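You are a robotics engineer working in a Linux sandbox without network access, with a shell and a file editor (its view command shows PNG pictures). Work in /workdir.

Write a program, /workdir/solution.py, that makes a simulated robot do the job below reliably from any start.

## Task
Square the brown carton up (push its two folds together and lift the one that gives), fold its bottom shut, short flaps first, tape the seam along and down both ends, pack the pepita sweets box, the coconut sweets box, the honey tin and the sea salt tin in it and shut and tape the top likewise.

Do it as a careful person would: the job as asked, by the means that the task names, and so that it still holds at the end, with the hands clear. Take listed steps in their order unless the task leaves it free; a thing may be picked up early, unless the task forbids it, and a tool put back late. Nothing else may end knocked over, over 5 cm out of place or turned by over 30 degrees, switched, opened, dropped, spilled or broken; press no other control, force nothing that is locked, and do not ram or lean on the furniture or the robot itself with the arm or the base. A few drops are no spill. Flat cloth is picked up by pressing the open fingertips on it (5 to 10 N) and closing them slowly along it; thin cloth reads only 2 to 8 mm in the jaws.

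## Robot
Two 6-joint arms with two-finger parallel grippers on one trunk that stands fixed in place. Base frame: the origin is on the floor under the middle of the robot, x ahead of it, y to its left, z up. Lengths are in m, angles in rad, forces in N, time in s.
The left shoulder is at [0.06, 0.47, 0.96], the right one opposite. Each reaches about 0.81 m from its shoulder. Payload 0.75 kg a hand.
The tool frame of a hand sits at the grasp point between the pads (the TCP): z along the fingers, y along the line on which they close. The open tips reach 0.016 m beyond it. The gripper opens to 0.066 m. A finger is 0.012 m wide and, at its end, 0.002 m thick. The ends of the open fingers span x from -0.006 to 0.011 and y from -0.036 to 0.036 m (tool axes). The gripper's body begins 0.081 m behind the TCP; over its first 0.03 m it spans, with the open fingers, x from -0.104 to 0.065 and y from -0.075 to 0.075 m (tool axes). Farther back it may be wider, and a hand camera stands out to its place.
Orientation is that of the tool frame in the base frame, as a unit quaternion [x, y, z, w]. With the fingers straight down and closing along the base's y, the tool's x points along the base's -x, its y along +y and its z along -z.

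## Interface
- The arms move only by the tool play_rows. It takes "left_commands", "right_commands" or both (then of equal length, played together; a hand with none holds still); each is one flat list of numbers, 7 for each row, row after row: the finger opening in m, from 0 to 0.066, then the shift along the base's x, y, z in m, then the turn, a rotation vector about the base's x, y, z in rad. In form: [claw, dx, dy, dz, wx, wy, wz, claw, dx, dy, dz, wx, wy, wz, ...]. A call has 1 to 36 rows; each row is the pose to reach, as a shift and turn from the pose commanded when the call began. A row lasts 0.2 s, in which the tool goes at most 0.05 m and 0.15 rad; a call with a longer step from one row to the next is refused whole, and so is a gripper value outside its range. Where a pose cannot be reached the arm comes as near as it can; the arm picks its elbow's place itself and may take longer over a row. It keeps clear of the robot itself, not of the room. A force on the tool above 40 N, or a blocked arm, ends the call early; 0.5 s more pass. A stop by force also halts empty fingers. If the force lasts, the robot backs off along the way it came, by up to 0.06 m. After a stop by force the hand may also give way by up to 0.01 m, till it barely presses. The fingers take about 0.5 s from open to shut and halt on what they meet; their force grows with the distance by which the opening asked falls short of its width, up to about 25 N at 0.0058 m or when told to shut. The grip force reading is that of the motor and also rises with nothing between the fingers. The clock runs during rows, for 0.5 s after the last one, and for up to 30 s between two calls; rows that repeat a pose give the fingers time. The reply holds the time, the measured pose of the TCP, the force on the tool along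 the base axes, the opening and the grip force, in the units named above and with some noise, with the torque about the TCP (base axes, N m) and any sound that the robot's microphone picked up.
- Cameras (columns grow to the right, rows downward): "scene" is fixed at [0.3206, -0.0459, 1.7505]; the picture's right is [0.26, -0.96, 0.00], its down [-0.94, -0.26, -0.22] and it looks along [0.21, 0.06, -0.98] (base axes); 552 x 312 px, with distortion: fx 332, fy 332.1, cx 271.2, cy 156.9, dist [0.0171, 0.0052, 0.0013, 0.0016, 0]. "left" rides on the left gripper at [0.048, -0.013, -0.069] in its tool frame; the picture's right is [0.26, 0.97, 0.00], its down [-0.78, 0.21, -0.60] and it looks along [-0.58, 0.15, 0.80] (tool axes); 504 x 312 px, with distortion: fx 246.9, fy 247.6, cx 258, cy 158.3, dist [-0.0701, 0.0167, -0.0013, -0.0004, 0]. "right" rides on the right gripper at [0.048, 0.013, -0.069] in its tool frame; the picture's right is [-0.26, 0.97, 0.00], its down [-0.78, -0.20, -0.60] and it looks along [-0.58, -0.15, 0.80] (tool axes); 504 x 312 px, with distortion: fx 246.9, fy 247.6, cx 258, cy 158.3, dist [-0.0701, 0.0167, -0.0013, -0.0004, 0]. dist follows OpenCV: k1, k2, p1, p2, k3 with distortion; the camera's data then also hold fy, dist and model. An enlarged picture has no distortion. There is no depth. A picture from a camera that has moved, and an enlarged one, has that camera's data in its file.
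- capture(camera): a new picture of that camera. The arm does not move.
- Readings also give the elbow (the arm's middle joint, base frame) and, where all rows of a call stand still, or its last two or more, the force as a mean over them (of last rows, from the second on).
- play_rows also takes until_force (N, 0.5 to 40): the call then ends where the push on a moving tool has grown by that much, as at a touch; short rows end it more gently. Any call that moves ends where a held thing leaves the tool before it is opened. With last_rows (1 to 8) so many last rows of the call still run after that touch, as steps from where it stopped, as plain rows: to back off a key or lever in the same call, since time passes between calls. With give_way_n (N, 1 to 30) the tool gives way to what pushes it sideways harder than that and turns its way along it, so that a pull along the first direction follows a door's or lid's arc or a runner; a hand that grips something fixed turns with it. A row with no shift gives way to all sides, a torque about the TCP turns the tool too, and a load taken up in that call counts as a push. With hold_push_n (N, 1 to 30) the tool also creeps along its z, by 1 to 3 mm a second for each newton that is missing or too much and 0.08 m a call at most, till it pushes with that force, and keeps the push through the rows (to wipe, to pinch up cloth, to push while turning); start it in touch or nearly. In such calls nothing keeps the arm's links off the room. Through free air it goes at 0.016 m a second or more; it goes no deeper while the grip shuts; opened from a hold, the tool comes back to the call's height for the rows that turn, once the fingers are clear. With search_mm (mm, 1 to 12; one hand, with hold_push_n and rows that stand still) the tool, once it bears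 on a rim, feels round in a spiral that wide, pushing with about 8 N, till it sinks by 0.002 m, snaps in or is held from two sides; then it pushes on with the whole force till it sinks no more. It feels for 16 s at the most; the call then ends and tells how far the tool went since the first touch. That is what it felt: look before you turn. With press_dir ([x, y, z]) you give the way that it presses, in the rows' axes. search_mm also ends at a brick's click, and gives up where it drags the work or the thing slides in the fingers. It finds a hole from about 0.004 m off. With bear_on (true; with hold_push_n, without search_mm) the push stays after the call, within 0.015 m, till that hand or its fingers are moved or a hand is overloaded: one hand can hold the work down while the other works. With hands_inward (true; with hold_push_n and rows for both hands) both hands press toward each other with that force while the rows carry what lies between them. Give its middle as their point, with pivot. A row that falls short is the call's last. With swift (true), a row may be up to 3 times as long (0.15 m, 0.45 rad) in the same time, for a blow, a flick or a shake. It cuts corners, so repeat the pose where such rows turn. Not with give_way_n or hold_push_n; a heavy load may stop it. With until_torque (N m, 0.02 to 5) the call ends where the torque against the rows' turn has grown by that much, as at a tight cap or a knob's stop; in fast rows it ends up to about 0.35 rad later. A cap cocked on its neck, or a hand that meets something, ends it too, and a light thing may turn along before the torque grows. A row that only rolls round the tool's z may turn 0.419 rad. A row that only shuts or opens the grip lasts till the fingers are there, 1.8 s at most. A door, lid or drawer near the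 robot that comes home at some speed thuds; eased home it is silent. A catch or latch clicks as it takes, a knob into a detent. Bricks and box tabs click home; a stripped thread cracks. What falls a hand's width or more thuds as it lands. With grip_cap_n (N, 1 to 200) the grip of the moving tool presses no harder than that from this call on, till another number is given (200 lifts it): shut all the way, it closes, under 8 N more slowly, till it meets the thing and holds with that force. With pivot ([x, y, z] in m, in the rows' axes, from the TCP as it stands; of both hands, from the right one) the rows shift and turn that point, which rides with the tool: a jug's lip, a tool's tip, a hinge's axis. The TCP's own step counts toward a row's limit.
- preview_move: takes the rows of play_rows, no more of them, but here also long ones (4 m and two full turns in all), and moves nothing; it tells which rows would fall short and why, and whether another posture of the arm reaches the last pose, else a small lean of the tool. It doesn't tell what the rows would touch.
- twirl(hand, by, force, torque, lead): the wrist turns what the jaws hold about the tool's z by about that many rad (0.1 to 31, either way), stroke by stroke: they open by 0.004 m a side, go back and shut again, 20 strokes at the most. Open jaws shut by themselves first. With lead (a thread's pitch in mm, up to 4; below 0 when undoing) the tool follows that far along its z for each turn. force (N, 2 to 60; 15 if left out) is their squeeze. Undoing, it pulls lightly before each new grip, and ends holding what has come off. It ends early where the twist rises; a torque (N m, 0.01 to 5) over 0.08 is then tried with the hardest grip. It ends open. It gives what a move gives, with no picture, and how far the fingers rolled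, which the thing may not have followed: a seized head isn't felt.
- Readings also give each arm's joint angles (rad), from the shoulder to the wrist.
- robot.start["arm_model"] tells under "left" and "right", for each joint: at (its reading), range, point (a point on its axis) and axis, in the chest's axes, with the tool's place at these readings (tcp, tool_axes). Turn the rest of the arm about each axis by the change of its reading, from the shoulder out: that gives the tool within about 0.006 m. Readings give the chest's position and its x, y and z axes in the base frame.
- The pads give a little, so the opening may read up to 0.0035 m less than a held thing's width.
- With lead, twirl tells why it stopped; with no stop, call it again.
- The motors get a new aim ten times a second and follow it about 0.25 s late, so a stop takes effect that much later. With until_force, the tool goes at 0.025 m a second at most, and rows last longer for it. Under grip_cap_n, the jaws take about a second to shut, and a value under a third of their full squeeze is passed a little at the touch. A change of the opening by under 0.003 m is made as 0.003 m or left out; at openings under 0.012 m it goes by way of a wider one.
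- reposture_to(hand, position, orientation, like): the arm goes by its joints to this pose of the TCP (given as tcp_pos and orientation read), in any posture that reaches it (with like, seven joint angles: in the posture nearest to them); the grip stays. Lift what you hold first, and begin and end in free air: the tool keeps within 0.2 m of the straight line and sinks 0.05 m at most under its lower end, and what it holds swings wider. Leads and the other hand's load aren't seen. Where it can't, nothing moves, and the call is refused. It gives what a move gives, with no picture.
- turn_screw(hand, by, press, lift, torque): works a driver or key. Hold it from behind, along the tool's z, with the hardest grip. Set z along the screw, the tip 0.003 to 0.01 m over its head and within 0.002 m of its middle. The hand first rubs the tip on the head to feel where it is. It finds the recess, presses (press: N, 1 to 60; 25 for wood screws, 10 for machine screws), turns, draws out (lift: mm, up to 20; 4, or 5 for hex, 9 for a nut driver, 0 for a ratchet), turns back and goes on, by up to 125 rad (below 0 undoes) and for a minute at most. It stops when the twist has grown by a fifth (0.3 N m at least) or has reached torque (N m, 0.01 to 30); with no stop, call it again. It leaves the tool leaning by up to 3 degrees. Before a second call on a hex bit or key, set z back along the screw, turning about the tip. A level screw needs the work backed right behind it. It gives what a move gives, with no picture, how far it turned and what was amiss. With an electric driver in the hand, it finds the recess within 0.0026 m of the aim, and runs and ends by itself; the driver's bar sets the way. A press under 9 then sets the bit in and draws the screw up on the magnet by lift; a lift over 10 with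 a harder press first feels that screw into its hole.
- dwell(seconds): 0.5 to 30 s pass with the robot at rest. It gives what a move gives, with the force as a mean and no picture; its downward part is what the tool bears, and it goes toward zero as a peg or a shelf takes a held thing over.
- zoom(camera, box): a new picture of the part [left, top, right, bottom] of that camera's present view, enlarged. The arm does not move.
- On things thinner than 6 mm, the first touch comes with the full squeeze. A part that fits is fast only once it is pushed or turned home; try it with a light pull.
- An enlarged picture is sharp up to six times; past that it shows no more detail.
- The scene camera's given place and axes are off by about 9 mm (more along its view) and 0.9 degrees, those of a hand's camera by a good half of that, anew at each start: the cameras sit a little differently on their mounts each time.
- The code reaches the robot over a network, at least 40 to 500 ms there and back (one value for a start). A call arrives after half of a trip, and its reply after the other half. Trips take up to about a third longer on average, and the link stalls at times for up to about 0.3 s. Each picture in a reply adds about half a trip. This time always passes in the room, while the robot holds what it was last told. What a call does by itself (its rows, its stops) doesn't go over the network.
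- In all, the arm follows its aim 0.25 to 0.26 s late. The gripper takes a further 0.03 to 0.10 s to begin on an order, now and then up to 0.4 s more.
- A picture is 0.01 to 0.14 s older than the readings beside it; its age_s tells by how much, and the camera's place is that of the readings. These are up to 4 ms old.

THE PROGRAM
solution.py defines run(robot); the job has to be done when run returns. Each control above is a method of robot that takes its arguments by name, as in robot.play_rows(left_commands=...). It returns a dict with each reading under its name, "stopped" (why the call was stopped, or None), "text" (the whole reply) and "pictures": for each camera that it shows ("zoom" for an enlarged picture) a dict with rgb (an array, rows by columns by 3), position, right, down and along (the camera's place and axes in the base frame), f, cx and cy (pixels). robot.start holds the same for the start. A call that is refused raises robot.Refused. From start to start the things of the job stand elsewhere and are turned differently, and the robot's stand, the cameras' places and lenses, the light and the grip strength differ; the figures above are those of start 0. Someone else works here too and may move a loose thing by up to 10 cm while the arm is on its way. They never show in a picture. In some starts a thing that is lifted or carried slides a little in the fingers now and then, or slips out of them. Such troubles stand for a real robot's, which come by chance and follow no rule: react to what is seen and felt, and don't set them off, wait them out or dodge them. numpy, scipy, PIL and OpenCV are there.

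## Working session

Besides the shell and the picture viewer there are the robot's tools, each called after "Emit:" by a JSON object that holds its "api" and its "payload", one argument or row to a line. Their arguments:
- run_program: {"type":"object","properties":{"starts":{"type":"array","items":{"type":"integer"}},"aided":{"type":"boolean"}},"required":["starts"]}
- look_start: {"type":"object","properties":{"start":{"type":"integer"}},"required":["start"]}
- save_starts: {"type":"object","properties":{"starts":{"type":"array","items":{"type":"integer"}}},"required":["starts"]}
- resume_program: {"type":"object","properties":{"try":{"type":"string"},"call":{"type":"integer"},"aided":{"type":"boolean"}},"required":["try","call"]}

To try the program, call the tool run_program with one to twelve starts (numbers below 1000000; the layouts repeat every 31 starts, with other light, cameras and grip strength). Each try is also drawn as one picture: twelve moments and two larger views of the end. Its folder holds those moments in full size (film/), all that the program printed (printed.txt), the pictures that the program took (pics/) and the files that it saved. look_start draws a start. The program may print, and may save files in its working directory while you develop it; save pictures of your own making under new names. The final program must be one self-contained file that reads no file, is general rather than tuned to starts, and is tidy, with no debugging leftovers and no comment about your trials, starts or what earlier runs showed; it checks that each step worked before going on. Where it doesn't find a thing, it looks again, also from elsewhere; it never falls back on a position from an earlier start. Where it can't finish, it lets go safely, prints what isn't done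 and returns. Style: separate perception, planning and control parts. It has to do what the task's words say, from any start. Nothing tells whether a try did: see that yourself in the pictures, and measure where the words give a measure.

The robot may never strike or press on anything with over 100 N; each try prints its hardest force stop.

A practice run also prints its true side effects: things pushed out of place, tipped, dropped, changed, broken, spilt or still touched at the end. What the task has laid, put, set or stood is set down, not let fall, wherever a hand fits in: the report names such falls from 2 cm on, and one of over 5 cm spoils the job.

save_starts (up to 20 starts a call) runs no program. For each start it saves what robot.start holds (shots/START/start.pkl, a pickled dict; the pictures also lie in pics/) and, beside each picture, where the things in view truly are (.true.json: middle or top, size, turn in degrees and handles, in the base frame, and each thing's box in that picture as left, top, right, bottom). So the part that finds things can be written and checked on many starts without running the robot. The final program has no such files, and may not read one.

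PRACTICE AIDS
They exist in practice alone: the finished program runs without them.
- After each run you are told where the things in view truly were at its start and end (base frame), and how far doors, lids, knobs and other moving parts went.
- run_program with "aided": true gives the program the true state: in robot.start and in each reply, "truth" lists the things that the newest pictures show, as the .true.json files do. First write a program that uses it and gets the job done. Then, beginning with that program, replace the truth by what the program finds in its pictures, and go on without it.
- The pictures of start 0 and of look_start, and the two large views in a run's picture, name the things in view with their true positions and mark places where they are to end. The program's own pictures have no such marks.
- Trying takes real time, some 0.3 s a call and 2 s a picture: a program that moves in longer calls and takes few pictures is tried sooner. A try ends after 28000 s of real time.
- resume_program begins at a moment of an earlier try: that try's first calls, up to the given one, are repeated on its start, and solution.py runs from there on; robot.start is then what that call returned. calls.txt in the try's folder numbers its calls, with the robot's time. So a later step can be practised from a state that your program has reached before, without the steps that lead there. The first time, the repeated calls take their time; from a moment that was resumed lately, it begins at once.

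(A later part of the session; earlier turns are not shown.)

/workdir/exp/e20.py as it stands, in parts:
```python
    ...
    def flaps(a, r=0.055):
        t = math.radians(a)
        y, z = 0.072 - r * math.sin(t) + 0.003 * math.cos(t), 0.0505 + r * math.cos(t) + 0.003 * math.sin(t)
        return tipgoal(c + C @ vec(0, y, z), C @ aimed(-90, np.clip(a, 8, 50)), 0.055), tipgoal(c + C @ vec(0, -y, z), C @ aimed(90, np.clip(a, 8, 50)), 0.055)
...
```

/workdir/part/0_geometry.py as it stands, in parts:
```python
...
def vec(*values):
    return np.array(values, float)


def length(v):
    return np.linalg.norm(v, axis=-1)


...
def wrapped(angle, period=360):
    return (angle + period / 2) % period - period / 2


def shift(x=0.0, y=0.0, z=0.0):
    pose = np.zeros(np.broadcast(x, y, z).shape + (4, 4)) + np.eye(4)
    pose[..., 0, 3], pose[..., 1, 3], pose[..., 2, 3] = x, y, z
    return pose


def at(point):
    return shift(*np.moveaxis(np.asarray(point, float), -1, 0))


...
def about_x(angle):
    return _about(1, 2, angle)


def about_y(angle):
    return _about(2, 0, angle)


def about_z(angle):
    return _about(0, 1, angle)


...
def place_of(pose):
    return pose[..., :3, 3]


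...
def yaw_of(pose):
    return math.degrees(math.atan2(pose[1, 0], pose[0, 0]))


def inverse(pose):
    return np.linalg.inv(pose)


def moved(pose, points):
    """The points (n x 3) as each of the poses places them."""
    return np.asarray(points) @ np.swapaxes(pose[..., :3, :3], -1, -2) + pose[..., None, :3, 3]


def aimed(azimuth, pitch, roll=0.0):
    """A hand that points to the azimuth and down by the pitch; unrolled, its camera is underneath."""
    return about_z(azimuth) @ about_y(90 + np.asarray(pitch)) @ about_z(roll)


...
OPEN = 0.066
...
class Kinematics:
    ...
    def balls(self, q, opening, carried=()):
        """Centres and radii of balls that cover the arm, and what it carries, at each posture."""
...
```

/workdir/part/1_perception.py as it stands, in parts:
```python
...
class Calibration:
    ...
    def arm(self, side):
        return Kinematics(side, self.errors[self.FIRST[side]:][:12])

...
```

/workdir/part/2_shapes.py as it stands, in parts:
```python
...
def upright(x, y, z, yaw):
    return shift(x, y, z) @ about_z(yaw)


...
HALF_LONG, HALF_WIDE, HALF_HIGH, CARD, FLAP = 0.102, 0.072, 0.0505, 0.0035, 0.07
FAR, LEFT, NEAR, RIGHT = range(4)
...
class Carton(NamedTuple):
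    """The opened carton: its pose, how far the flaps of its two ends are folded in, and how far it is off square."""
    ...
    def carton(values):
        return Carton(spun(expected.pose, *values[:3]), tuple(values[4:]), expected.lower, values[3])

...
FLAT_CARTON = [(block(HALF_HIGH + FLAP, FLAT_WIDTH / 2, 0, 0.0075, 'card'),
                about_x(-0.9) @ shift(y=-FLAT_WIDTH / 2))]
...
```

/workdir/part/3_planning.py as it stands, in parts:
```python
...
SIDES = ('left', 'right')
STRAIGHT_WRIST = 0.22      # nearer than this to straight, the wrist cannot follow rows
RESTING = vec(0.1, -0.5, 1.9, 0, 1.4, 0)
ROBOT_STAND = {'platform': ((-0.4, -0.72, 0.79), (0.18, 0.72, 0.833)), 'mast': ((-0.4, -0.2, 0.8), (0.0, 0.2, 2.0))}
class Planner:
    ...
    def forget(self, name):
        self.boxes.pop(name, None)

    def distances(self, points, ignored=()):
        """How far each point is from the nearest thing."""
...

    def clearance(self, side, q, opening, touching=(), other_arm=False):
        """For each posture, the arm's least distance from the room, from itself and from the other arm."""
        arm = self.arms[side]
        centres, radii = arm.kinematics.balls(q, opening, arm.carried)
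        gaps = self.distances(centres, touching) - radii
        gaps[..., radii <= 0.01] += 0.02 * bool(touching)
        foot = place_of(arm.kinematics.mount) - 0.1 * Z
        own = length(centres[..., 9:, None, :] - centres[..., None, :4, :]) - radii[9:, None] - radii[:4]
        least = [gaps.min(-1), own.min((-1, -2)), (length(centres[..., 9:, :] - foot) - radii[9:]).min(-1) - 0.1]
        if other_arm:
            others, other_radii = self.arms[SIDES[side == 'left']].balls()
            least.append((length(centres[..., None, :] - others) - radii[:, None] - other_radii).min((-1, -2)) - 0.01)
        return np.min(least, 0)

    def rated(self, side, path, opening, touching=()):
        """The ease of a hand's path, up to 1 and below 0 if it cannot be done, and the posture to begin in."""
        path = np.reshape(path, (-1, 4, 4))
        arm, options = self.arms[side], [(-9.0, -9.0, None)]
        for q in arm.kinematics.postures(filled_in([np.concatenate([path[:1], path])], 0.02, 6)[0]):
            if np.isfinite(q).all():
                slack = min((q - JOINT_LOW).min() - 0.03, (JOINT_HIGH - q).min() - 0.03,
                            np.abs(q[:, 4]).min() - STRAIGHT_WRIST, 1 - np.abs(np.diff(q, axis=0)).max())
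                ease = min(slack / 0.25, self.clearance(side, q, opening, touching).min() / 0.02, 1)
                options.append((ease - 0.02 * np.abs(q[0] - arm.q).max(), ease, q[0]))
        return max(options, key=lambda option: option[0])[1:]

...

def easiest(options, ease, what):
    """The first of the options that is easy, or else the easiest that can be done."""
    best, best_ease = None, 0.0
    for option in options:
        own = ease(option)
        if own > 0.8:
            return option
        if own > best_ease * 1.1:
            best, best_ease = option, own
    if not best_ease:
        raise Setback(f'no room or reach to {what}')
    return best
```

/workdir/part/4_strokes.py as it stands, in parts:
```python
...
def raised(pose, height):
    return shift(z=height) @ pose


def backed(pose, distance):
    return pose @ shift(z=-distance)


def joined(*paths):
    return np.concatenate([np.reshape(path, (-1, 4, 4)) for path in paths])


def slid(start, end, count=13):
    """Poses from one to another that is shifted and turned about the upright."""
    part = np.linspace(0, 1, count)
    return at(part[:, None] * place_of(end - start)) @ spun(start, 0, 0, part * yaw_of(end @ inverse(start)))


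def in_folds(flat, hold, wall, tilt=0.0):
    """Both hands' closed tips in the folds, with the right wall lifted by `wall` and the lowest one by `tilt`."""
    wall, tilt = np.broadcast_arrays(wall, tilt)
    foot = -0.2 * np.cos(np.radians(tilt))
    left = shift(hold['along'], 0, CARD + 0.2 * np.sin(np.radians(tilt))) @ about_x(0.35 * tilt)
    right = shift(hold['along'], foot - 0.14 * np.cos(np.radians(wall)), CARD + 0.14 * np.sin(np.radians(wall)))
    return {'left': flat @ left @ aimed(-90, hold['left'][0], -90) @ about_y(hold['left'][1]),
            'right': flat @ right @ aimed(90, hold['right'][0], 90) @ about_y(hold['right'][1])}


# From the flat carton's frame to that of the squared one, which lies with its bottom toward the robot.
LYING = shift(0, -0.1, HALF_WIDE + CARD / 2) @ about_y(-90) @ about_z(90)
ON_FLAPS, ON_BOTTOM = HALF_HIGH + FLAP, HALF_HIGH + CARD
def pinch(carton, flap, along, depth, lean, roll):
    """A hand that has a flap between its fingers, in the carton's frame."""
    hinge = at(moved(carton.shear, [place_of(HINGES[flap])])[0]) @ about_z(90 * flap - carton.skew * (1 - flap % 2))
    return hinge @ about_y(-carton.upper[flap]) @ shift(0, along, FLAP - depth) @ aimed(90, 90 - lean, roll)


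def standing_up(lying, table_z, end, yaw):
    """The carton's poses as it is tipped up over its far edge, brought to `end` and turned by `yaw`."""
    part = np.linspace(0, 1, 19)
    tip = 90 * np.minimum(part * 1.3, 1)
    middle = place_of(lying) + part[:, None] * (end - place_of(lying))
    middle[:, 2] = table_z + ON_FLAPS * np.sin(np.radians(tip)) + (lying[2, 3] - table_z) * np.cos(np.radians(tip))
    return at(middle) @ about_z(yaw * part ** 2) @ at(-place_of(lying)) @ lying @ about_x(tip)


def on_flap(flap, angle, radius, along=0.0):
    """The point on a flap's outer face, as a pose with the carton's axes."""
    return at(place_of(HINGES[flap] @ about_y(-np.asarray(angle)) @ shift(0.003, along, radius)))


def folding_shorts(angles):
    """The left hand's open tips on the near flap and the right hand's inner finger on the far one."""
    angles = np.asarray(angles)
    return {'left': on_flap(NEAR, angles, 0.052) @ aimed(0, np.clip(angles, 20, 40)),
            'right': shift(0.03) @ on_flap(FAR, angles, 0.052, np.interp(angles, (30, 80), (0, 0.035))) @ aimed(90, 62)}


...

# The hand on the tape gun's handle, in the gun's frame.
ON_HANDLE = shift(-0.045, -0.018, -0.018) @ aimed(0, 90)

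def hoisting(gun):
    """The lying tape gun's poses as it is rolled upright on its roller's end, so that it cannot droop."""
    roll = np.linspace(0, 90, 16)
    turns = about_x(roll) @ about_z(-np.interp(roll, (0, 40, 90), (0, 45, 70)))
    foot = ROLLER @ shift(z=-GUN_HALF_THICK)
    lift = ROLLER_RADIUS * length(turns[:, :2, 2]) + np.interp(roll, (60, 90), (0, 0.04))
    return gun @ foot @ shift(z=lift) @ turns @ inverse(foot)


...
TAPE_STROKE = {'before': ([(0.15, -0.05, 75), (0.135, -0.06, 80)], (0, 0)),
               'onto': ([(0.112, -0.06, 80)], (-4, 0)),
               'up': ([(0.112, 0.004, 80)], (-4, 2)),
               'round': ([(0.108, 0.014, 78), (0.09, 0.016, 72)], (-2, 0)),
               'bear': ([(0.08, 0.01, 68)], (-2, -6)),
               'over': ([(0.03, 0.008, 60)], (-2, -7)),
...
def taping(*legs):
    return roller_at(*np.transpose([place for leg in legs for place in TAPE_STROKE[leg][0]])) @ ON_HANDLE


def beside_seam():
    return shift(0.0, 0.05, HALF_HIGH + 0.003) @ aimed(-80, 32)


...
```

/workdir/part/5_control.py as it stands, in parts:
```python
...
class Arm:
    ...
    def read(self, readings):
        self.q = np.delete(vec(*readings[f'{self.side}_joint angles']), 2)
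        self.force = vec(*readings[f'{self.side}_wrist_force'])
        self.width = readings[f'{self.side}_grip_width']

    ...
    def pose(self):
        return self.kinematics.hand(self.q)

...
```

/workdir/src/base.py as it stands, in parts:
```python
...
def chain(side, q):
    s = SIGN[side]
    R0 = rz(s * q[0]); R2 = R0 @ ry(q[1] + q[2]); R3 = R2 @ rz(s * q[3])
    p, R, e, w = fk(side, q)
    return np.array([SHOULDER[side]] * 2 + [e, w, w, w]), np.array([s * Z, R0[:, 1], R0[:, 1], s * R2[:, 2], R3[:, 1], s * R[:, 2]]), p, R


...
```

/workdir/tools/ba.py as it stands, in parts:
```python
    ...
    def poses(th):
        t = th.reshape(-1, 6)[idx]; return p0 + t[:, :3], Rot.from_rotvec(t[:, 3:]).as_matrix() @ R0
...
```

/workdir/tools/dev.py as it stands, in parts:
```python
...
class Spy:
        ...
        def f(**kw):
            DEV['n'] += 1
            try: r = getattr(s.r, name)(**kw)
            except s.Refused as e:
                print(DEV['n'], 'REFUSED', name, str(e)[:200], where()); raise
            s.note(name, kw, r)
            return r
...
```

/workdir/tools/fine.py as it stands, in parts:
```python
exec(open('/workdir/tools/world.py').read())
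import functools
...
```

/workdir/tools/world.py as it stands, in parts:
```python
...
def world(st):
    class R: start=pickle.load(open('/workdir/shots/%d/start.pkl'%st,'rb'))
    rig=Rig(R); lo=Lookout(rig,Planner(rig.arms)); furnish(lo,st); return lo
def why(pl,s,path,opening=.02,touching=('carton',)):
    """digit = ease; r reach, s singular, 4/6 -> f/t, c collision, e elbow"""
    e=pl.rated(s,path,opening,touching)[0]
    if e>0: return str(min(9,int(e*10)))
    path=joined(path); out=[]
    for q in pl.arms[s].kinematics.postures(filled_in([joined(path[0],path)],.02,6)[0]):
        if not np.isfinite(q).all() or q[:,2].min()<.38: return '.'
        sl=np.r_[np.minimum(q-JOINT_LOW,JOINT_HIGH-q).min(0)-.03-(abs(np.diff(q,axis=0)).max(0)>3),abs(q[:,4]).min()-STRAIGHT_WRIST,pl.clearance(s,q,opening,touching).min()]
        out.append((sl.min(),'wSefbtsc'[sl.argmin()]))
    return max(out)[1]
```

```bash
cd /workdir; python3 - <<'E'
s=open('part/4_strokes.py').read()
a=s.index('def folding_shorts'); b=s.index("# The hand on the tape gun's handle")
s=s[:a]+'''def hovering(path, height=0.05):
    return joined(raised(path[0], height), path)


FOLDING = vec(-20, 0, 20, 40, 55, 75, 90)


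def folding_near_short(yaw, roll, along):
    """The left hand's closed tips, which come in between the long flaps."""
    radius, aside = np.interp(FOLDING, (20, 90), (0.052, 0.038)), np.interp(FOLDING, (30, 75), (0, along))
    return hovering(on_flap(NEAR, 1.06 * FOLDING, radius, aside) @ aimed(yaw, 43, roll))


def hooking_far_short(lean):
    """The right hand's outer fingertip pulls the flap down; then its open tips span the gap to the other one."""
    hand = aimed(90, 77, 180)
    tip = on_flap(FAR, np.clip(FOLDING, -14, 88), 0.055) @ about_y(-np.interp(FOLDING, (0, 75), (lean, 0)))
    return joined(hovering(tip @ hand @ shift(y=-OPEN / 2), 0.04), shift(z=HALF_HIGH + vec(0.001, -0.011)) @ hand)


def folding_left_long(yaw):
    radius, pitch = np.interp(FOLDING, (55, 90), (0.058, 0.045)), np.interp(FOLDING, (20, 90), (30, 48))
    return hovering(on_flap(LEFT, FOLDING, radius, 0.02) @ aimed(yaw, pitch))


def folding_right_long(pitch):
    return hovering(on_flap(RIGHT, FOLDING, np.interp(FOLDING, (55, 90), (0.058, 0.048)), 0.035) @ aimed(90, pitch, 180))


def holding_both_longs(yaw):
    """The left hand's open tips, one of which brings the left flap down while the other lands across the seam."""
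    aside, ahead = OPEN / 2 * math.cos(math.radians(yaw)), -OPEN / 2 * math.sin(math.radians(yaw))
    tip = on_flap(LEFT, FOLDING[2:], HALF_WIDE - aside, 0.057 - ahead)
    return hovering(tip @ aimed(yaw, 43) @ shift(y=-OPEN / 2))


def beside_seam(yaw):
    return hovering([shift(0, 0.05, HALF_HIGH + 0.003) @ aimed(yaw, 32)], 0.025)


'''+s[b:]
a=s.index('def beside_seam():')
s=s[:a]+'''BALANCE = -0.011           # the height of the half shut carton's centre of mass


def pivoting(yaw, pitch):
    """The left hand's closed tips, which come to the left wall for the carton to turn on."""
    return hovering(shift(0, HALF_WIDE + vec(0.025, 0.002), BALANCE) @ aimed(yaw, pitch))


def driving(pitch):
    """The right hand's open tips, which come to the right wall to turn the carton."""
    return hovering(shift(0, -HALF_WIDE - vec(0.025, 0.002), BALANCE) @ aimed(90, pitch, 180))


class Stroke(NamedTuple):
    """A piece of work for one hand, with the paths in the carton's frame that would do it, the best first."""

    side: str
    opening: float
    paths: list
    carried: tuple = ()


SEALING = {
    'tape the seam': Stroke('right', 0.023, [taping(*TAPE_STROKE)], CARRIED_GUN),
    'fold the near flap': Stroke('left', 0, [folding_near_short(-18, -90, 0), folding_near_short(-26, -90, 0),
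                                             folding_near_short(-35, 45, 0.014)]),
    'fold the far flap': Stroke('right', OPEN, [hooking_far_short(lean) for lean in (10, 20, 30)]),
    'fold the left flap': Stroke('left', 0, [folding_left_long(yaw) for yaw in (-90, -75, -60)]),
    'fold the right flap': Stroke('right', 0.03, [folding_right_long(pitch) for pitch in (52, 62)]),
    'hold the flaps': Stroke('left', OPEN, [holding_both_longs(yaw) for yaw in (-20, -32, -45)]),
    'hold the carton': Stroke('left', 0, [beside_seam(yaw) for yaw in (-85, -70, -55)]),
}
TURNING = {
    'bear the carton': Stroke('left', 0, [pivoting(yaw, pitch) for pitch in (14, 22, 30) for yaw in (-90, -75, -60)]),
    'turn the carton': Stroke('right', OPEN, [driving(pitch) for pitch in (12, 20, 28)]),
}


'''
s=s.replace('''

def hoisting(gun):''','''
CARRIED_GUN = tuple((*moved(inverse(ON_HANDLE), [(x, y, 0)])[0], radius) for x, y, radius in (
    (0.038, 0.0095, 0.054), (0.135, -0.04, 0.024), (0.1, -0.03, 0.03), (-0.1, -0.018, 0.017), (-0.14, -0.018, 0.017)))


def hoisting(gun):''')
open('part/4_strokes.py','w').write(s)
s=open('part/3_planning.py').read()
s=s.replace("def clearance(self, side, q, opening, touching=(), other_arm=False):","def clearance(self, side, q, opening, touching=(), other_arm=False, carried=()):")
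s=s.replace("arm.kinematics.balls(q, opening, arm.carried)","arm.kinematics.balls(q, opening, carried or arm.carried)")
s=s.replace("def rated(self, side, path, opening, touching=()):","def rated(self, side, path, opening, touching=(), carried=()):")
s=s.replace("""                ease = min(slack / 0.25, self.clearance(side, q, opening, touching).min() / 0.02, 1)
""","""                ease = min(slack / 0.25, 1)
                if ease > -1:
                    ease = min(ease, self.clearance(side, q, opening, touching, carried=carried).min() / 0.02)
""")
open('part/3_planning.py','w').write(s)
s=open('tools/world.py').read()
s=s.replace("touching=('carton',)):","touching=('carton',),carried=()):").replace("opening,touching)[0]","opening,touching,carried)[0]").replace("opening,touching).min()","opening,touching,carried=carried).min()")
open('tools/world.py','w').write(s)
E
cat > /tmp/a.py <<'E'
exec(open('/workdir/tools/world.py').read())
from multiprocessing import Pool
def one(st):
    lo=world(st); pl=lo.planner; out=[]; pl.forget('tape gun')
    for h,S,oh in ((ON_FLAPS,{**SEALING,**TURNING},.012),(ON_BOTTOM,SEALING,.03)):
        res=[]
        for x,y,az in itertools.product(np.arange(.38,.58,.015),np.arange(-.04,-.24,-.02),(6,0,-6,-12,-18,-24)):
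            c=upright(x,y,.73+h,az)
            P=moved(c,[(a*.105,b*.075,z) for a in (-1,-.5,0,.5,1) for b in (-1,0,1) for z in (-h,0.12)])
            if P[:,0].min()<lo.table_front-oh or pl.distances(P,('table','carton')).min()<.012: continue
            e=1; es=[]
            for k in S.values():
                v=-9
                for p in k.paths:
                    v=max(v,pl.rated(k.side,c@p,k.opening,['carton'],k.carried)[0])
                    if v>.9: break
                es.append(v); e=min(e,v)
                if e<-.8: break
            res.append((round(e,2),round(x,3),round(y,3),az,c))
        res.sort(key=lambda r:-r[0]); r=res[0]
        out.append('%3d %5.2f (%.3f %.2f %3d) '%(sum(r[0]>0.1 for r in res),*r[:4])+' '.join(''.join(why(pl,k.side,r[4]@p,k.opening,carried=k.carried) for p in k.paths) for k in S.values()))
    return '%2d %.2f %.2f '%(st,lo.table_front,lo.poses['carton'][1,3]-.1)+' |'.join(out)
for r in Pool().map(one,range(20)): print(r)
E
time OMP_NUM_THREADS=1 python3 /tmp/a.py
```

```text
 0 0.37 -0.14  60  1.00 (0.470 -0.10   0) 9 999 .99 99s 99 999 96s 999998991 799 | 90  0.90 (0.500 -0.08 -12) 9 951 .99 399 99 92s 596
 1 0.37 -0.15  70  1.00 (0.470 -0.04  -6) 9 996 ..9 995 99 981 992 999999999 799 | 90  0.90 (0.500 -0.08 -12) 9 951 .99 399 99 92s 596
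 2 0.33 -0.15 145  1.00 (0.425 -0.04   0) 9 999 .99 99s 99 994 96s 999999996 799 | 90  0.90 (0.500 -0.08 -12) 9 951 .99 399 99 92s 596
 3 0.33 -0.07 145  1.00 (0.425 -0.04   0) 9 999 .99 99s 99 994 96s 999999996 799 | 90  0.90 (0.500 -0.08 -12) 9 951 .99 399 99 92s 596
 4 0.21 -0.24  57  0.98 (0.470 -0.14  -6) 9 999 999 .93 99 999 99s 499698793 799 |  3  0.37 (0.455 -0.12   6) 3 377 999 91s 99 399 9ss
 5 0.33 -0.21 121  1.00 (0.425 -0.06   0) 9 999 799 98s 99 996 95s 999999994 799 | 71  0.90 (0.500 -0.08 -12) 9 951 .99 399 99 92s 596
 6 0.26 -0.16 227  1.00 (0.380 -0.04   6) 9 999 999 90s 99 999 9ss 999999995 799 | 79  0.84 (0.485 -0.12  -6) 8 999 999 282 99 994 79s
 7 0.25 -0.12 181  1.00 (0.380 -0.06   0) 9 999 999 95s 99 997 92s 999999995 799 | 57  0.84 (0.485 -0.12  -6) 8 999 999 282 99 994 79s
 8 0.26 -0.21 173  1.00 (0.425 -0.08   0) 9 999 999 97s 99 998 94s 888999993 799 | 60  0.84 (0.485 -0.12  -6) 8 999 999 282 99 994 79s
 9 0.42 -0.19   4  0.78 (0.530 -0.10 -12) 8 999 ..7 ..9 99 999 .99 .38.59.59 799 | 27  0.75 (0.515 -0.10 -12) 7 974 .99 .49 99 952 S86
10 0.32 -0.11 173  1.00 (0.410 -0.04   0) 9 999 699 98s 99 995 95s 999999996 799 | 90  0.90 (0.500 -0.08 -12) 9 951 .99 399 99 92s 596
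11 0.23 -0.21 115  1.00 (0.425 -0.10  -6) 9 999 999 990 99 996 98s 999999994 799 | 23  0.55 (0.470 -0.10   0) 5 999 999 98s 99 994 95s
12 0.33 -0.10 146  1.00 (0.425 -0.04   0) 9 999 .99 99s 99 994 96s 999999996 799 | 90  0.90 (0.500 -0.08 -12) 9 951 .99 399 99 92s 596
13 0.27 -0.17 215  1.00 (0.380 -0.04   6) 9 999 999 90s 99 999 9ss 999999995 799 | 77  0.90 (0.500 -0.08 -12) 9 951 .99 399 99 92s 596
14 0.39 -0.15  31  1.00 (0.500 -0.10 -12) 9 999 .99 .99 99 997 796 S79189199 799 | 67  0.90 (0.500 -0.08 -12) 9 951 .99 399 99 92s 596
15 0.24 -0.21 119  1.00 (0.440 -0.12  -6) 9 999 999 990 99 998 99s 889999993 799 | 30  0.60 (0.485 -0.10 -12) 5 973 999 297 99 940 594
16 0.34 -0.16 130  1.00 (0.440 -0.04   0) 9 999 .99 99s 99 994 97s 999999996 799 | 90  0.90 (0.500 -0.08 -12) 9 951 .99 399 99 92s 596
17 0.34 -0.13 109  1.00 (0.440 -0.10   0) 9 999 999 98s 99 999 94s 999999991 799 | 85  0.90 (0.500 -0.08 -12) 9 951 .99 399 99 92s 596
18 0.21 -0.24  51  0.94 (0.470 -0.14   0) 9 .99 999 59s 99 399 95s 79999599s 799 |  1  0.32 (0.455 -0.14   6) 3 .23 999 91s 99 .59 9ss
19 0.23 -0.20  59  0.98 (0.470 -0.14  -6) 9 999 999 .93 99 999 99s 489698793 799 | 15  0.55 (0.470 -0.14   0) 5 166 999 47s 99 279 94s
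real	0m57.124s
user	1m51.883s
sys	0m0.107s
```

```bash
cd /workdir; python3 - <<'E'
s=open('part/4_strokes.py').read()
a=s.index('def in_folds'); b=s.index("# From the flat carton's frame")
s=s[:a]+'''def in_fold(side, hold, wall=0.0, tilt=0.0, gap=0.0):
    """A hand's closed tips in its fold, with the right wall lifted by `wall` and the lowest one by `tilt`."""
    (pitch, lean), (wall, tilt, gap) = hold, np.broadcast_arrays(np.radians(wall), np.radians(tilt), gap)
    if side == 'left':
        tips = shift(-0.02, 0.2 * (np.cos(tilt) - 1) + gap, CARD + 0.2 * np.sin(tilt))
        return tips @ aimed(-90, pitch - 0.35 * np.degrees(tilt), -90) @ about_y(-lean)
    tips = shift(-0.02, -0.2 - 0.14 * np.cos(wall) - gap, CARD + 0.14 * np.sin(wall))
    return tips @ aimed(90, pitch, 90) @ about_y(-lean)


OVERBEND = 47              # the creases spring back by about so much


def squaring(side, hold, flat, bed):
    """A hand's whole path as the flat carton is opened, slid to the bed and bent past square."""
    return joined(hovering(flat @ in_fold(side, hold, (2, 2, 45), gap=(0.02, 0, 0)), 0.03),
                  slid(flat, bed, 3) @ in_fold(side, hold, 90), bed @ in_fold(side, hold, 90, (25, OVERBEND)))


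'''+s[b:]
a=s.index('def hovering'); b=s.index('FOLDING =')
h=s[a:b]; s=s[:a]+s[b:]; s=s.replace('def slid(',h+'def slid(')
a=s.index('def standing_up'); b=s.index('def on_flap')
s=s[:a]+'''def standing_up(lying, standing):
    """The carton's poses as it is tipped up over its far edge while it is brought round to where it is to stand."""
    part = np.linspace(0, 1, 19)
    tip = 90 * np.minimum(part * 1.3, 1)
    yaw = wrapped(yaw_of(standing) - yaw_of(lying))
    middle = place_of(lying) + part[:, None] * place_of(standing - lying)
    middle[:, 2] = (standing[2, 3] + ON_FLAPS * (np.sin(np.radians(tip)) - 1)
                    + (HALF_WIDE + CARD / 2) * np.cos(np.radians(tip)))
    return at(middle) @ about_z(yaw * part ** 2) @ at(-place_of(lying)) @ lying @ about_x(tip)


'''+s[b:]
open('part/4_strokes.py','w').write(s)
s=open('part/3_planning.py').read()
s=s.replace('''

def easiest(''','''

def least(eases):
    """The least of the eases, which are not worked out further than to the first that cannot be done."""
    lowest = 1.0
    for ease in eases:
        lowest = min(lowest, ease)
        if lowest <= 0:
            break
    return lowest


def easiest(''')
open('part/3_planning.py','w').write(s)
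E
cat > part/4z_plans.py <<'E'
HULL = np.array(list(itertools.product(np.linspace(-0.105, 0.105, 7), np.linspace(-0.075, 0.075, 5),
                                       (-ON_FLAPS, -ON_BOTTOM, 0.03, ON_FLAPS))))


def by_nearness(poses, start):
    """Upright poses, ordered by how little they are shifted and turned from the start."""
    return sorted(poses, key=lambda pose: length(place_of(pose - start)[:2])
                  + 0.002 * abs(wrapped(yaw_of(pose) - yaw_of(start))))


def grid(xs, ys, z, yaws):
    return [upright(x, y, z, yaw) for x, y, yaw in itertools.product(xs, ys, yaws)]


class Plans:
    """Chooses, among the ways to do a piece of work, one that suits this room."""

    def __init__(self, planner, table_z, table_front):
        self.planner, self.table_z, self.table_front = planner, table_z, table_front

    def ease(self, side, path, opening=0.0, touching=('carton',), carried=()):
        return self.planner.rated(side, path, opening, touching, carried)[0]

    def room(self, poses, overhang=0.0):
        """The ease with which the carton fits on the table in these poses."""
        points = moved(poses, HULL)
        low = points[..., 2] < self.table_z + 0.02
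        return min(self.planner.distances(points, ('table', 'carton')).min() / 0.025,
                   (points[low][:, 0].min(initial=9) - self.table_front + overhang + 0.015) / 0.02)

    def stroke_ease(self, stroke, path):
        return self.ease(stroke.side, path, stroke.opening, ('carton', 'tape gun')[:1 + bool(stroke.carried)],
                         stroke.carried)

    def stroke(self, name, pose):
        stroke = STROKES[name]
        return easiest([pose @ path for path in stroke.paths], lambda path: self.stroke_ease(stroke, path), name)

    def work_ease(self, pose):
        """The ease of shutting and taping the carton in this pose, and of turning it over if it stands on its flaps."""
        on_flaps = pose[2, 3] - self.table_z > 0.1
        strokes = (STROKES if on_flaps else SEALING).values()
        return least(itertools.chain([self.room(pose, 0 if on_flaps else 0.02)], (
            max(self.stroke_ease(stroke, pose @ path) for path in stroke.paths) for stroke in strokes)))

    def work_pose(self, height):
        poses = grid(np.arange(0.38, 0.58, 0.015), np.arange(-0.22, -0.03, 0.02), self.table_z + height,
                     range(-24, 13, 6))
        return easiest(by_nearness(poses, upright(0.44, -0.1, 0, -4)), self.work_ease, 'work on the carton')

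    def stand_up_paths(self, lying, standing):
        return [standing_up(lying.pose, standing) @ pinch(lying, NEAR, 0.01, 0.022, lean, 0)
                for lean in (-18, -28, -38)]

    def stand_up(self, lying, standing):
        return easiest(self.stand_up_paths(lying, standing), self.pinch_ease, 'stand the carton up')

    def pinch_ease(self, path):
        return self.ease('right', joined(backed(path[0], 0.06), path), 0.04)

    def squaring(self, flat, standing):
        """Where to slide the opened carton so that it can be stood up, and each hand's hold in its fold."""
        holds = [(pitch, lean) for lean in (0, 12, -12, 24) for pitch in (52, 60, 45, 68)]

        def hold_ease(side, hold, bed):
            return self.ease(side, squaring(side, hold, flat, bed)) * (0.4 if hold[1] else 1)

        def eases(bed):
            yield self.room(standing_up(bed @ LYING, standing), 0.04)
            yield max(map(self.pinch_ease, self.stand_up_paths(Carton(bed @ LYING), standing)))
            for side in SIDES:
                yield 3 * max(hold_ease(side, hold, bed) for hold in holds)

        beds = grid(np.arange(0.4, 0.57, 0.02), np.arange(-0.24, -0.05, 0.03), self.table_z, (-12, 0, 12, 24))
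        bed = easiest([flat] + by_nearness(np.array(beds) @ shift(y=0.1), flat), lambda bed: least(eases(bed)),
                      'square the carton up')
        return bed, {side: max(holds, key=lambda hold: min(hold_ease(side, hold, bed), 0.6)) for side in SIDES}


E
sed -i "s/^TURNING = {/STROKES = {\n    **SEALING,/" part/4_strokes.py
cat > /tmp/a.py <<'E'
exec(open('/workdir/tools/world.py').read())
from multiprocessing import Pool
print(in_fold('left',(50,20))[:3],in_fold('right',(50,20))[:3],sep='\n')
def one(st):
    lo=world(st); P=Plans(lo.planner,.73,lo.table_front); t=time.time(); f=lo.poses['carton']
    F=lambda p:'(%.2f %.2f %3d)'%(p[0,3],p[1,3],round(yaw_of(p)))
    w=P.work_pose(ON_FLAPS)
    try: b,h=P.squaring(f,w)
    except Setback as e: return st,e
    assert np.allclose(standing_up(b@LYING,w)[-1],w)
    return st,F(w),F(f),F(b),list(h.values()),[why(P.planner,s,squaring(s,h[s],f,b),0) for s in SIDES],'%.1f'%P.room(standing_up(b@LYING,w),.04),''.join(why(P.planner,'right',p) for p in P.stand_up_paths(Carton(b@LYING),w)),'%.0fs'%(time.time()-t)
for r in Pool().map(one,range(20)): print(*r)
E
time OMP_NUM_THREADS=1 python3 /tmp/a.py
```

```text
[[-0.9397  0.      0.342  -0.02  ]
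 [-0.2198  0.766  -0.604   0.    ]
 [-0.262  -0.6428 -0.7198  0.0035]]
[[-0.9397 -0.      0.342  -0.02  ]
 [ 0.2198  0.766   0.604  -0.34  ]
 [-0.262   0.6428 -0.7198  0.0035]]
0 (0.49 -0.10  -6) (0.46 -0.04  16) (0.46 -0.05   0) [(52, 0), (68, 0)] ['5', '6'] 1.2 t59 1s
1 (0.49 -0.10  -6) (0.46 -0.05  14) (0.46 -0.05   0) [(52, 0), (68, 0)] ['6', '2'] 1.5 t59 7s
2 (0.44 -0.10   0) (0.46 -0.05  16) (0.46 -0.05  12) [(52, 0), (68, 24)] ['7', '1'] 2.2 t04 9s
3 (0.44 -0.10   0) (0.47 0.03   7) (0.47 0.03   7) [(52, 0), (68, 0)] ['7', '8'] 2.1 399 0s
4 (0.46 -0.14   0) (0.29 -0.14  22) (0.40 -0.08  12) [(68, 12), (68, 0)] ['0', '5'] 0.4 tt2 5s
5 (0.44 -0.10   0) (0.47 -0.11  -6) (0.47 -0.11  -6) [(60, 24), (68, 0)] ['2', '9'] 1.8 f19 5s
6 (0.44 -0.10  -6) (0.44 -0.06   0) (0.44 -0.06   0) [(60, 0), (68, 12)] ['4', '9'] 2.7 t39 0s
7 (0.44 -0.10  -6) (0.34 -0.02  -2) (0.44 -0.08   0) [(60, 0), (52, 0)] ['3', '9'] 0.9 t09 2s
8 (0.44 -0.10  -6) (0.44 -0.11   0) (0.48 -0.08   0) [(60, 24), (68, 0)] ['4', '6'] 0.7 t29 5s
9 (0.53 -0.10 -12) (0.53 -0.09   4) (0.53 -0.09   4) [(52, 24), (68, 24)] ['0', '9'] 2.2 t25 3s
10 (0.44 -0.10  -6) (0.46 -0.01   6) (0.46 -0.01   6) [(52, 0), (52, 0)] ['7', '7'] 2.9 069 0s
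11 (0.44 -0.12  -6) (0.39 -0.11   0) (0.44 -0.08   0) [(68, 24), (60, 0)] ['5', '6'] 0.8 t09 5s
12 (0.44 -0.10  -6) (0.44 -0.00  21) (0.44 0.01  12) [(60, 0), (68, 0)] ['6', '3'] 2.3 t59 0s
13 (0.44 -0.10  -6) (0.38 -0.07   4) (0.40 -0.02  12) [(68, 0), (60, 0)] ['4', '8'] 1.9 f09 1s
14 (0.52 -0.10 -12) (0.48 -0.05  16) (0.48 -0.05  12) [(52, 0), (68, 0)] ['6', '0'] 1.3 t03 6s
15 (0.44 -0.12  -6) (0.39 -0.11   0) (0.46 -0.11 -12) [(60, 24), (60, 0)] ['3', '9'] 0.6 t49 5s
16 (0.46 -0.10  -6) (0.49 -0.06  -6) (0.49 -0.06  -6) [(68, 24), (68, 0)] ['4', '6'] 2.7 289 8s
17 (0.46 -0.10  -6) (0.53 -0.03  -7) (0.53 -0.03  -7) [(68, 24), (45, 24)] ['0', '6'] 1.2 699 6s
18 (0.46 -0.16  -6) (0.34 -0.14   7) (0.42 -0.11   0) [(68, 24), (68, 0)] ['1', '0'] 1.0 tt5 12s
19 no room or reach to square the carton up
real	0m43.075s
user	1m23.229s
sys	0m0.111s
```

```bash
cd /workdir; cat > /tmp/a.py <<'E'
exec(open('/workdir/tools/world.py').read())
for st in range(20):
    lo=world(st); f=lo.poses['carton']; out=[]
    for s in SIDES:
        out.append(' '.join(''.join(why(lo.planner,s,hovering(f@shift(al+.02)@in_fold(s,(p,0),(2,2,45,90),gap=(.014,0,0,0))@about_z(r),.02),0) for al in (-.04,0,.04)) for r in (0,180) for p in (47,52,57)))
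    g=inverse(f)@lo.poses['tape gun']
    print('%2d'%st,' | '.join(out),place_of(g)[:2].round(2),round(yaw_of(g)))
E
python3 /tmp/a.py
```

```text
 0 355 476 875 255 476 785 | 8cc 9cc 9cc 85c 96c 97c [ 0.02 -0.53] -13
 1 454 663 751 454 663 852 | ccc ccc ccc ccc ccc ccc [-0.03 -0.52] -3
 2 354 663 852 354 564 852 | ccS ccc ccc ccc ccc ccc [-0.01 -0.43] -15
 3 554 777 887 555 777 888 | 6cc 8cc 9cc 4cc 71c 95c [ 0.05 -0.5 ] -1
 4 sss c00 c66 sss ccc cc0 | c88 c89 c99 cc8 cc9 cc9 [-0.13 -0.47] -21
 5 S.. S.. S.. S.. S.. S.. | ccc ccc ccc ccc ccc 0cc [ 0.07 -0.46] 4
 6 4cc 71S 84S 54c 750 84S | 3cc 5cc 6cc ccc ccc 31c [ 0.03 -0.49] 3
 7 4cc 6cc 6cc c3c c4c c6c | 888 999 999 c88 c89 c99 [ 0.14 -0.52] 9
 8 3S. 3S. 1S. 4S. 3S. 2S. | ccc 1cc 5cc ccc 1cc 40c [ 0.04 -0.48] 0
 9 S.. ... ... S.. ... ... | ccc ccc ccc ccc ccc 2cc [ 0.02 -0.49] 7
10 553 775 884 555 775 885 | 75c 95c 96c 7cc 932 963 [ 0.07 -0.5 ] -1
11 51c 73S 62S 55c 74S 63S | ccc 1cc 5cc ccc 1cc 60c [ 0.05 -0.48] 1
12 025 035 358 024 025 258 | cc. ccS ccS ccS ccS ccS [-0.1 -0.5] -19
13 5cc 6cc 810 55c 57c 78c | c3c 26c 79c c0c 032 476 [ 0.08 -0.5 ] -10
14 552 751 63S 452 751 640 | cc. cc. ccS cc. ccS ccS [-0.05 -0.5 ] -12
15 51c 73S 62S 550 74S 63S | 40c 70c 91c 4cc 7cc 93c [ 0.06 -0.49] 0
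16 2S. 1.. 0.. 2S. 2S. 1.. | ccc ccc ccc ccc ccc ccc [ 0.1  -0.43] 0
17 c.. c.. c.. c.. c.. c.. | ccc ccc ccc ccc ccc 3cc [ 0.03 -0.49] 16
18 20c 52c 64c c4c c50 c41 | ccc ccc ccc ccc ccc ccc [-0.05 -0.5 ] -14
19 sss ssc 34c sss ssc c0c | ccc cc0 cc1 ccc ccc ccc [-0.07 -0.46] -18
```

```bash
cd /workdir; python3 - <<'E'
s=open('part/4_strokes.py').read()
s=s.replace("(pitch, lean), (wall, tilt, gap) = hold,","(pitch, lean, along), (wall, tilt, gap) = hold,").replace("tips = shift(-0.02,","tips = shift(along,")
a=s.index('OVERBEND ='); b=s.index("# From the flat carton's frame")
s=s[:a]+'''# Steeper or more leaning hands would meet the fold's upper lip before their tips are in its groove.
FOLD_HOLDS = [(pitch, lean, along) for pitch, lean in ((50, 0), (48, 12), (48, -12), (54, 0), (47, 24), (52, 12))
              for along in (-0.02, -0.038, 0.02)]
OVERBEND = 47              # the creases spring back by about so much


def opening_up(side, hold, flat):
    return hovering(flat @ in_fold(side, hold, (2, 2, 45, 90), gap=(0.014, 0, 0, 0)), 0.03)


def squaring(side, hold, flat, bed):
    """A hand's whole path as the flat carton is opened, slid to the bed and bent past square."""
    return joined(opening_up(side, hold, flat), slid(flat, bed, 3) @ in_fold(side, hold, 90),
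                  bed @ in_fold(side, hold, 90, (25, OVERBEND)))


def pressing_flat(lean):
    return shift(-0.02, -0.15, 2.8 * CARD) @ aimed(0, 90 - lean)


'''+s[b:]
open('part/4_strokes.py','w').write(s)
s=open('part/4z_plans.py').read()
a=s.index('    def squaring(self')
s=s[:a]+'''    def fold_ease(self, side, path):
        return min(self.ease(side, path, 0, ('carton', 'tape gun')) / 0.45, 1)

    def dragging_flat(self, flat):
        """The right hand's path to bring the flat carton where both hands get at its folds, or None if they do."""
        def ease(pose):
            corners = moved(pose @ FLAT_CARTON[0][1], FLAT_CARTON[0][0].edges[:, 0])
            return least(itertools.chain(
                [(moved(pose, [(0, -0.17, 0)])[0, 0] - self.table_front - 0.07) / 0.01,
                 1 if pose is flat else self.planner.distances(corners, ('table', 'carton')).min() / 0.02],
                (most(self.fold_ease(side, opening_up(side, hold, pose)) for hold in FOLD_HOLDS) for side in SIDES)))

        steps = np.arange(-0.12, 0.121, 0.02)
        pose = easiest([flat] + by_nearness(np.array(grid(steps, steps, 0, [0])) @ flat, flat), ease, 'open the carton')
        if pose is not flat:
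            return easiest([slid(flat, pose) @ pressing_flat(lean) for lean in (0, 10, 20)],
                           lambda path: self.ease('right', hovering(path), OPEN), 'move the flat carton')
        return None

    def squaring(self, flat, standing):
        """Where to slide the opened carton so that it can be stood up, and each hand's hold in its fold."""
        holds = {side: [hold for hold in FOLD_HOLDS if self.fold_ease(side, opening_up(side, hold, flat)) > 0]
                 for side in SIDES}

        def eases(bed):
            yield self.room(standing_up(bed @ LYING, standing), 0.04)
            yield 2 * most(map(self.pinch_ease, self.stand_up_paths(Carton(bed @ LYING), standing)))
            for side in SIDES:
                yield most(self.fold_ease(side, squaring(side, hold, flat, bed)) for hold in holds[side])

        beds = grid(np.arange(0.4, 0.57, 0.02), np.arange(-0.24, -0.05, 0.03), self.table_z, (-12, 0, 12, 24))
        bed = easiest([flat] + by_nearness(np.array(beds) @ shift(y=0.1), flat), lambda bed: least(eases(bed)),
                      'square the carton up')
        return bed, {side: easiest(holds[side], lambda hold: self.fold_ease(side, squaring(side, hold, flat, bed)),
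                                   'hold the folds') for side in SIDES}


'''
s=s.replace("max(self.stroke_ease(","most(self.stroke_ease(").replace("path), 0.04)","path), 0.04, ('carton', 'tape gun'))")
open('part/4z_plans.py','w').write(s)
s=open('part/3_planning.py').read()
s=s.replace('''

def easiest(''','''

def most(eases):
    """The greatest of the eases, which are not worked out further than to the first easy one."""
    greatest = -9.0
    for ease in eases:
        greatest = max(greatest, ease)
        if greatest > EASY:
            break
    return greatest


def easiest(''').replace("if own > 0.8:","if own > EASY:").replace("RESTING = ","EASY = 0.8\nRESTING = ")
open('part/3_planning.py','w').write(s)
E
cat > /tmp/a.py <<'E'
exec(open('/workdir/tools/world.py').read())
from multiprocessing import Pool
def one(st):
    lo=world(st); P=Plans(lo.planner,.73,lo.table_front); t=time.time(); f0=f=lo.poses['carton']
    F=lambda p:'(%.2f %.2f %3d)'%(p[0,3],p[1,3],round(yaw_of(p)))
    w=P.work_pose(ON_FLAPS)
    try:
        d=P.dragging_flat(f)
        if d is not None: f=d[-1]@inverse(d[0])@f
        b,h=P.squaring(f,w)
    except Setback as e: return st,e
    return st,F(f0),place_of(f-f0)[:2].round(2),F(b),list(h.values()),[why(P.planner,s,squaring(s,h[s],f,b),0) for s in SIDES],'%.1f'%P.room(standing_up(b@LYING,w),.04),''.join(why(P.planner,'right',p) for p in P.stand_up_paths(Carton(b@LYING),w)),'%.0fs'%(time.time()-t)
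for r in Pool().map(one,range(20)): print(*r)
E
time OMP_NUM_THREADS=1 python3 /tmp/a.py
```

```text
0 (0.46 -0.04  16) [0. 0.] (0.46 -0.05  12) [(50, 0, -0.02), (50, 0, -0.02)] ['5', 'c'] 1.3 t04 0s
1 (0.46 -0.05  14) [0. 0.] (0.46 -0.05  12) [(50, 0, -0.02), (50, 0, -0.02)] ['6', 'c'] 1.5 t04 0s
2 (0.46 -0.05  16) [0. 0.] (0.46 -0.05  12) [(50, 0, -0.02), (50, 0, -0.02)] ['6', 'c'] 2.2 t04 0s
3 (0.47 0.03   7) [0. 0.] (0.47 0.03   7) [(50, 0, -0.02), (50, 0, -0.02)] ['6', '3'] 2.1 399 0s
4 no room or reach to square the carton up
5 (0.47 -0.11  -6) [0. 0.] (0.47 -0.11  -6) [(48, 12, -0.038), (50, 0, -0.02)] ['3', 'c'] 1.8 f19 0s
6 (0.44 -0.06   0) [0. 0.] (0.44 -0.06   0) [(50, 0, -0.038), (50, 0, -0.02)] ['6', 'c'] 2.7 t39 0s
7 (0.34 -0.02  -2) [0. 0.] (0.42 -0.08   0) [(50, 0, -0.038), (50, 0, -0.02)] ['3', '9'] 0.9 t08 0s
8 (0.44 -0.11   0) [0. 0.] (0.44 -0.11   0) [(48, 12, -0.02), (50, 0, -0.02)] ['3', '0'] 1.0 ft6 0s
9 (0.53 -0.09   4) [-0.02  0.02] (0.51 -0.07   4) [(52, 12, -0.038), (50, 0, -0.02)] ['4', 'c'] 1.6 t37 1s
10 (0.46 -0.01   6) [0. 0.] (0.46 -0.01   6) [(50, 0, -0.02), (50, 0, -0.02)] ['6', '9'] 2.9 069 0s
11 (0.39 -0.11   0) [0. 0.] (0.42 -0.11   0) [(50, 0, -0.038), (50, 0, -0.02)] ['5', '0'] 0.9 tt5 2s
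12 (0.44 -0.00  21) [0. 0.] (0.44 0.01  12) [(50, 0, 0.02), (50, 0, -0.02)] ['3', 'c'] 2.3 t59 0s
13 (0.38 -0.07   4) [0. 0.] (0.40 -0.05  12) [(50, 0, -0.02), (50, 0, -0.02)] ['3', '3'] 2.2 tt5 0s
14 (0.48 -0.05  16) [0. 0.] (0.48 -0.02  12) [(50, 0, -0.02), (50, 0, -0.02)] ['6', 'c'] 1.3 t35 1s
15 (0.39 -0.11   0) [0. 0.] (0.46 -0.11   0) [(52, 12, -0.02), (50, 0, -0.02)] ['1', '5'] 0.3 tt7 2s
16 (0.49 -0.06  -6) [0. 0.] (0.49 -0.06  -6) [(48, 12, -0.02), (50, 0, -0.02)] ['4', 'c'] 2.7 289 0s
17 (0.53 -0.03  -7) [-0.02 -0.04] (0.51 -0.07  -7) [(48, 12, -0.038), (50, 0, -0.02)] ['4', 'c'] 1.5 289 0s
18 (0.34 -0.14   7) [0. 0.] (0.40 -0.08  12) [(47, 24, -0.038), (50, 0, -0.02)] ['0', 'c'] 1.0 tt2 6s
19 no room or reach to square the carton up
real	0m13.935s
user	0m20.110s
sys	0m0.102s
```

```bash
cd /workdir; cat > /tmp/a.py <<'E'
exec(open('/workdir/tools/world.py').read())
for st in (4,19):
    lo=world(st); P=Plans(lo.planner,.73,lo.table_front); f0=f=lo.poses['carton']; pl=P.planner
    F=lambda p:'(%.2f %.2f %3d)'%(p[0,3],p[1,3],round(yaw_of(p)))
    w=P.work_pose(ON_FLAPS); d=P.dragging_flat(f)
    if d is not None: f=d[-1]@inverse(d[0])@f
    print(st,F(f0),F(f),F(w),'board',F(lo.poses['board'])); T=('carton','tape gun')
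    print([''.join(why(pl,s,opening_up(s,h,f),0,T) for h in FOLD_HOLDS) for s in SIDES])
    for x,y,a in itertools.product((.38,.42,.46),(-.14,-.08),(0,20)):
        b=upright(x,y,.73,a)
        print(F(b),[''.join(why(pl,s,squaring(s,h,f,b),0,T) for h in FOLD_HOLDS) for s in SIDES],[('%.1f'%P.room(standing_up(b@LYING,e),.04),''.join(why(pl,'right',joined(backed(p[0],.06),p),.04,T) for p in P.stand_up_paths(Carton(b@LYING),e))) for e in (w,w@about_z(180),upright(.42,-.2,w[2,3],45))])
E
python3 /tmp/a.py
```

```text
4 (0.29 -0.14  22) (0.29 -0.14  22) (0.46 -0.14   0) board (0.41 0.08 -168)
['ssscc21013c2ccccc5', '999888777999777999']
(0.38 -0.14   0) ['ssssss.c.cc.sssccc', '999888777999777999'] [('1.0', 'tte'), ('0.4', '...'), ('1.9', 'tte')]
(0.38 -0.14  20) ['ssscccccc0cccccccc', '999888777999777999'] [('0.8', 'fft'), ('0.4', '...'), ('1.9', 'fft')]
(0.38 -0.08   0) ['scssssccccccsssssc', '999888777999777999'] [('0.6', 'tcc'), ('0.0', '...'), ('1.4', 'tcc')]
(0.38 -0.08  20) ['sssssscccccccccscs', '999888777999777999'] [('0.3', 'tfs'), ('0.0', '...'), ('1.0', 'tfs')]
(0.42 -0.14   0) ['ss.ssS....c.ssscc.', '999888777999777999'] [('1.0', 'tte'), ('0.4', '...'), ('2.0', 'tte')]
(0.42 -0.14  20) ['ssscccS0.0c.cccccc', '999888777999777999'] [('0.5', 'fft'), ('0.5', '...'), ('0.5', 'ffs')]
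(0.42 -0.08   0) ['scsssscc.cccssscsc', '999888777999777999'] [('0.7', 'fc4'), ('0.0', '...'), ('1.5', 'fc4')]
(0.42 -0.08  20) ['scsssscccccccccscc', '999888777999777999'] [('0.3', 'fts'), ('0.1', '...'), ('0.5', 'fts')]
(0.46 -0.14   0) ['...Sc.......ss..c.', '999888777999777999'] [('1.0', 'tt2'), ('0.5', '...'), ('1.4', 'tt2')]
(0.46 -0.14  20) ['...Sc.............', '999888777999777999'] [('-0.4', 'fts'), ('-0.4', '...'), ('-0.4', 'tss')]
(0.46 -0.08   0) ['sc.sss.c.cc.sssccc', '999888777999777999'] [('0.7', 't19'), ('0.0', '...'), ('1.3', 't19')]
(0.46 -0.08  20) ['scsssscccccccccccc', '999888776999777999'] [('-0.4', 'fts'), ('-0.4', '...'), ('-0.4', 'fss')]
19 (0.33 -0.10  18) (0.33 -0.10  18) (0.46 -0.14   0) board (0.43 0.07   6)
['ssssss11c0sccc401s', '999888777999777999']
(0.38 -0.14   0) ['ssssss.c.cc.sssc0s', '999888777999777999'] [('0.4', 'tte'), ('0.1', '...'), ('1.5', 'tte')]
(0.38 -0.14  20) ['ssssssc1c0sccc101s', '999888777999777999'] [('0.2', 'fft'), ('0.3', '...'), ('1.5', 'fft')]
(0.38 -0.08   0) ['ssssssccccccssssss', '999888777999777999'] [('0.0', 'tcc'), ('0.0', '...'), ('1.2', 'tcc')]
(0.38 -0.08  20) ['ssssssccccsccccsss', '999888777999777999'] [('0.0', 'tfs'), ('0.0', '...'), ('0.2', 'tfs')]
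(0.42 -0.14   0) ['ss.sss....c.sstcc.', '999888777999777999'] [('0.5', 'tte'), ('0.1', '...'), ('1.6', 'tte')]
(0.42 -0.14  20) ['sssssscc.cs.ccc01c', '999888777999777999'] [('0.2', 'fft'), ('0.3', '...'), ('1.5', 'ffs')]
(0.42 -0.08   0) ['sssssscc.cccsssssc', '999888777999777999'] [('0.0', 'fc4'), ('0.0', '...'), ('1.2', 'fc4')]
(0.42 -0.08  20) ['sssssscccccccccssc', '999888777999777999'] [('0.0', 'fts'), ('-0.0', '...'), ('0.4', 'fts')]
(0.46 -0.14   0) ['...ss.......ts..c.', '999888777999777999'] [('0.5', 'tt2'), ('0.1', '...'), ('1.6', 'tt2')]
(0.46 -0.14  20) ['...SS.............', '999888777999777999'] [('0.1', 'fts'), ('0.1', '...'), ('0.1', 'tss')]
(0.46 -0.08   0) ['ss.sss.c.cc.tssssc', '999888777999777999'] [('0.0', 't19'), ('0.0', '...'), ('1.2', 't19')]
(0.46 -0.08  20) ['sssssscccccccccccc', '999888776999777999'] [('0.0', 'fts'), ('-0.0', '...'), ('0.1', 'fss')]
```

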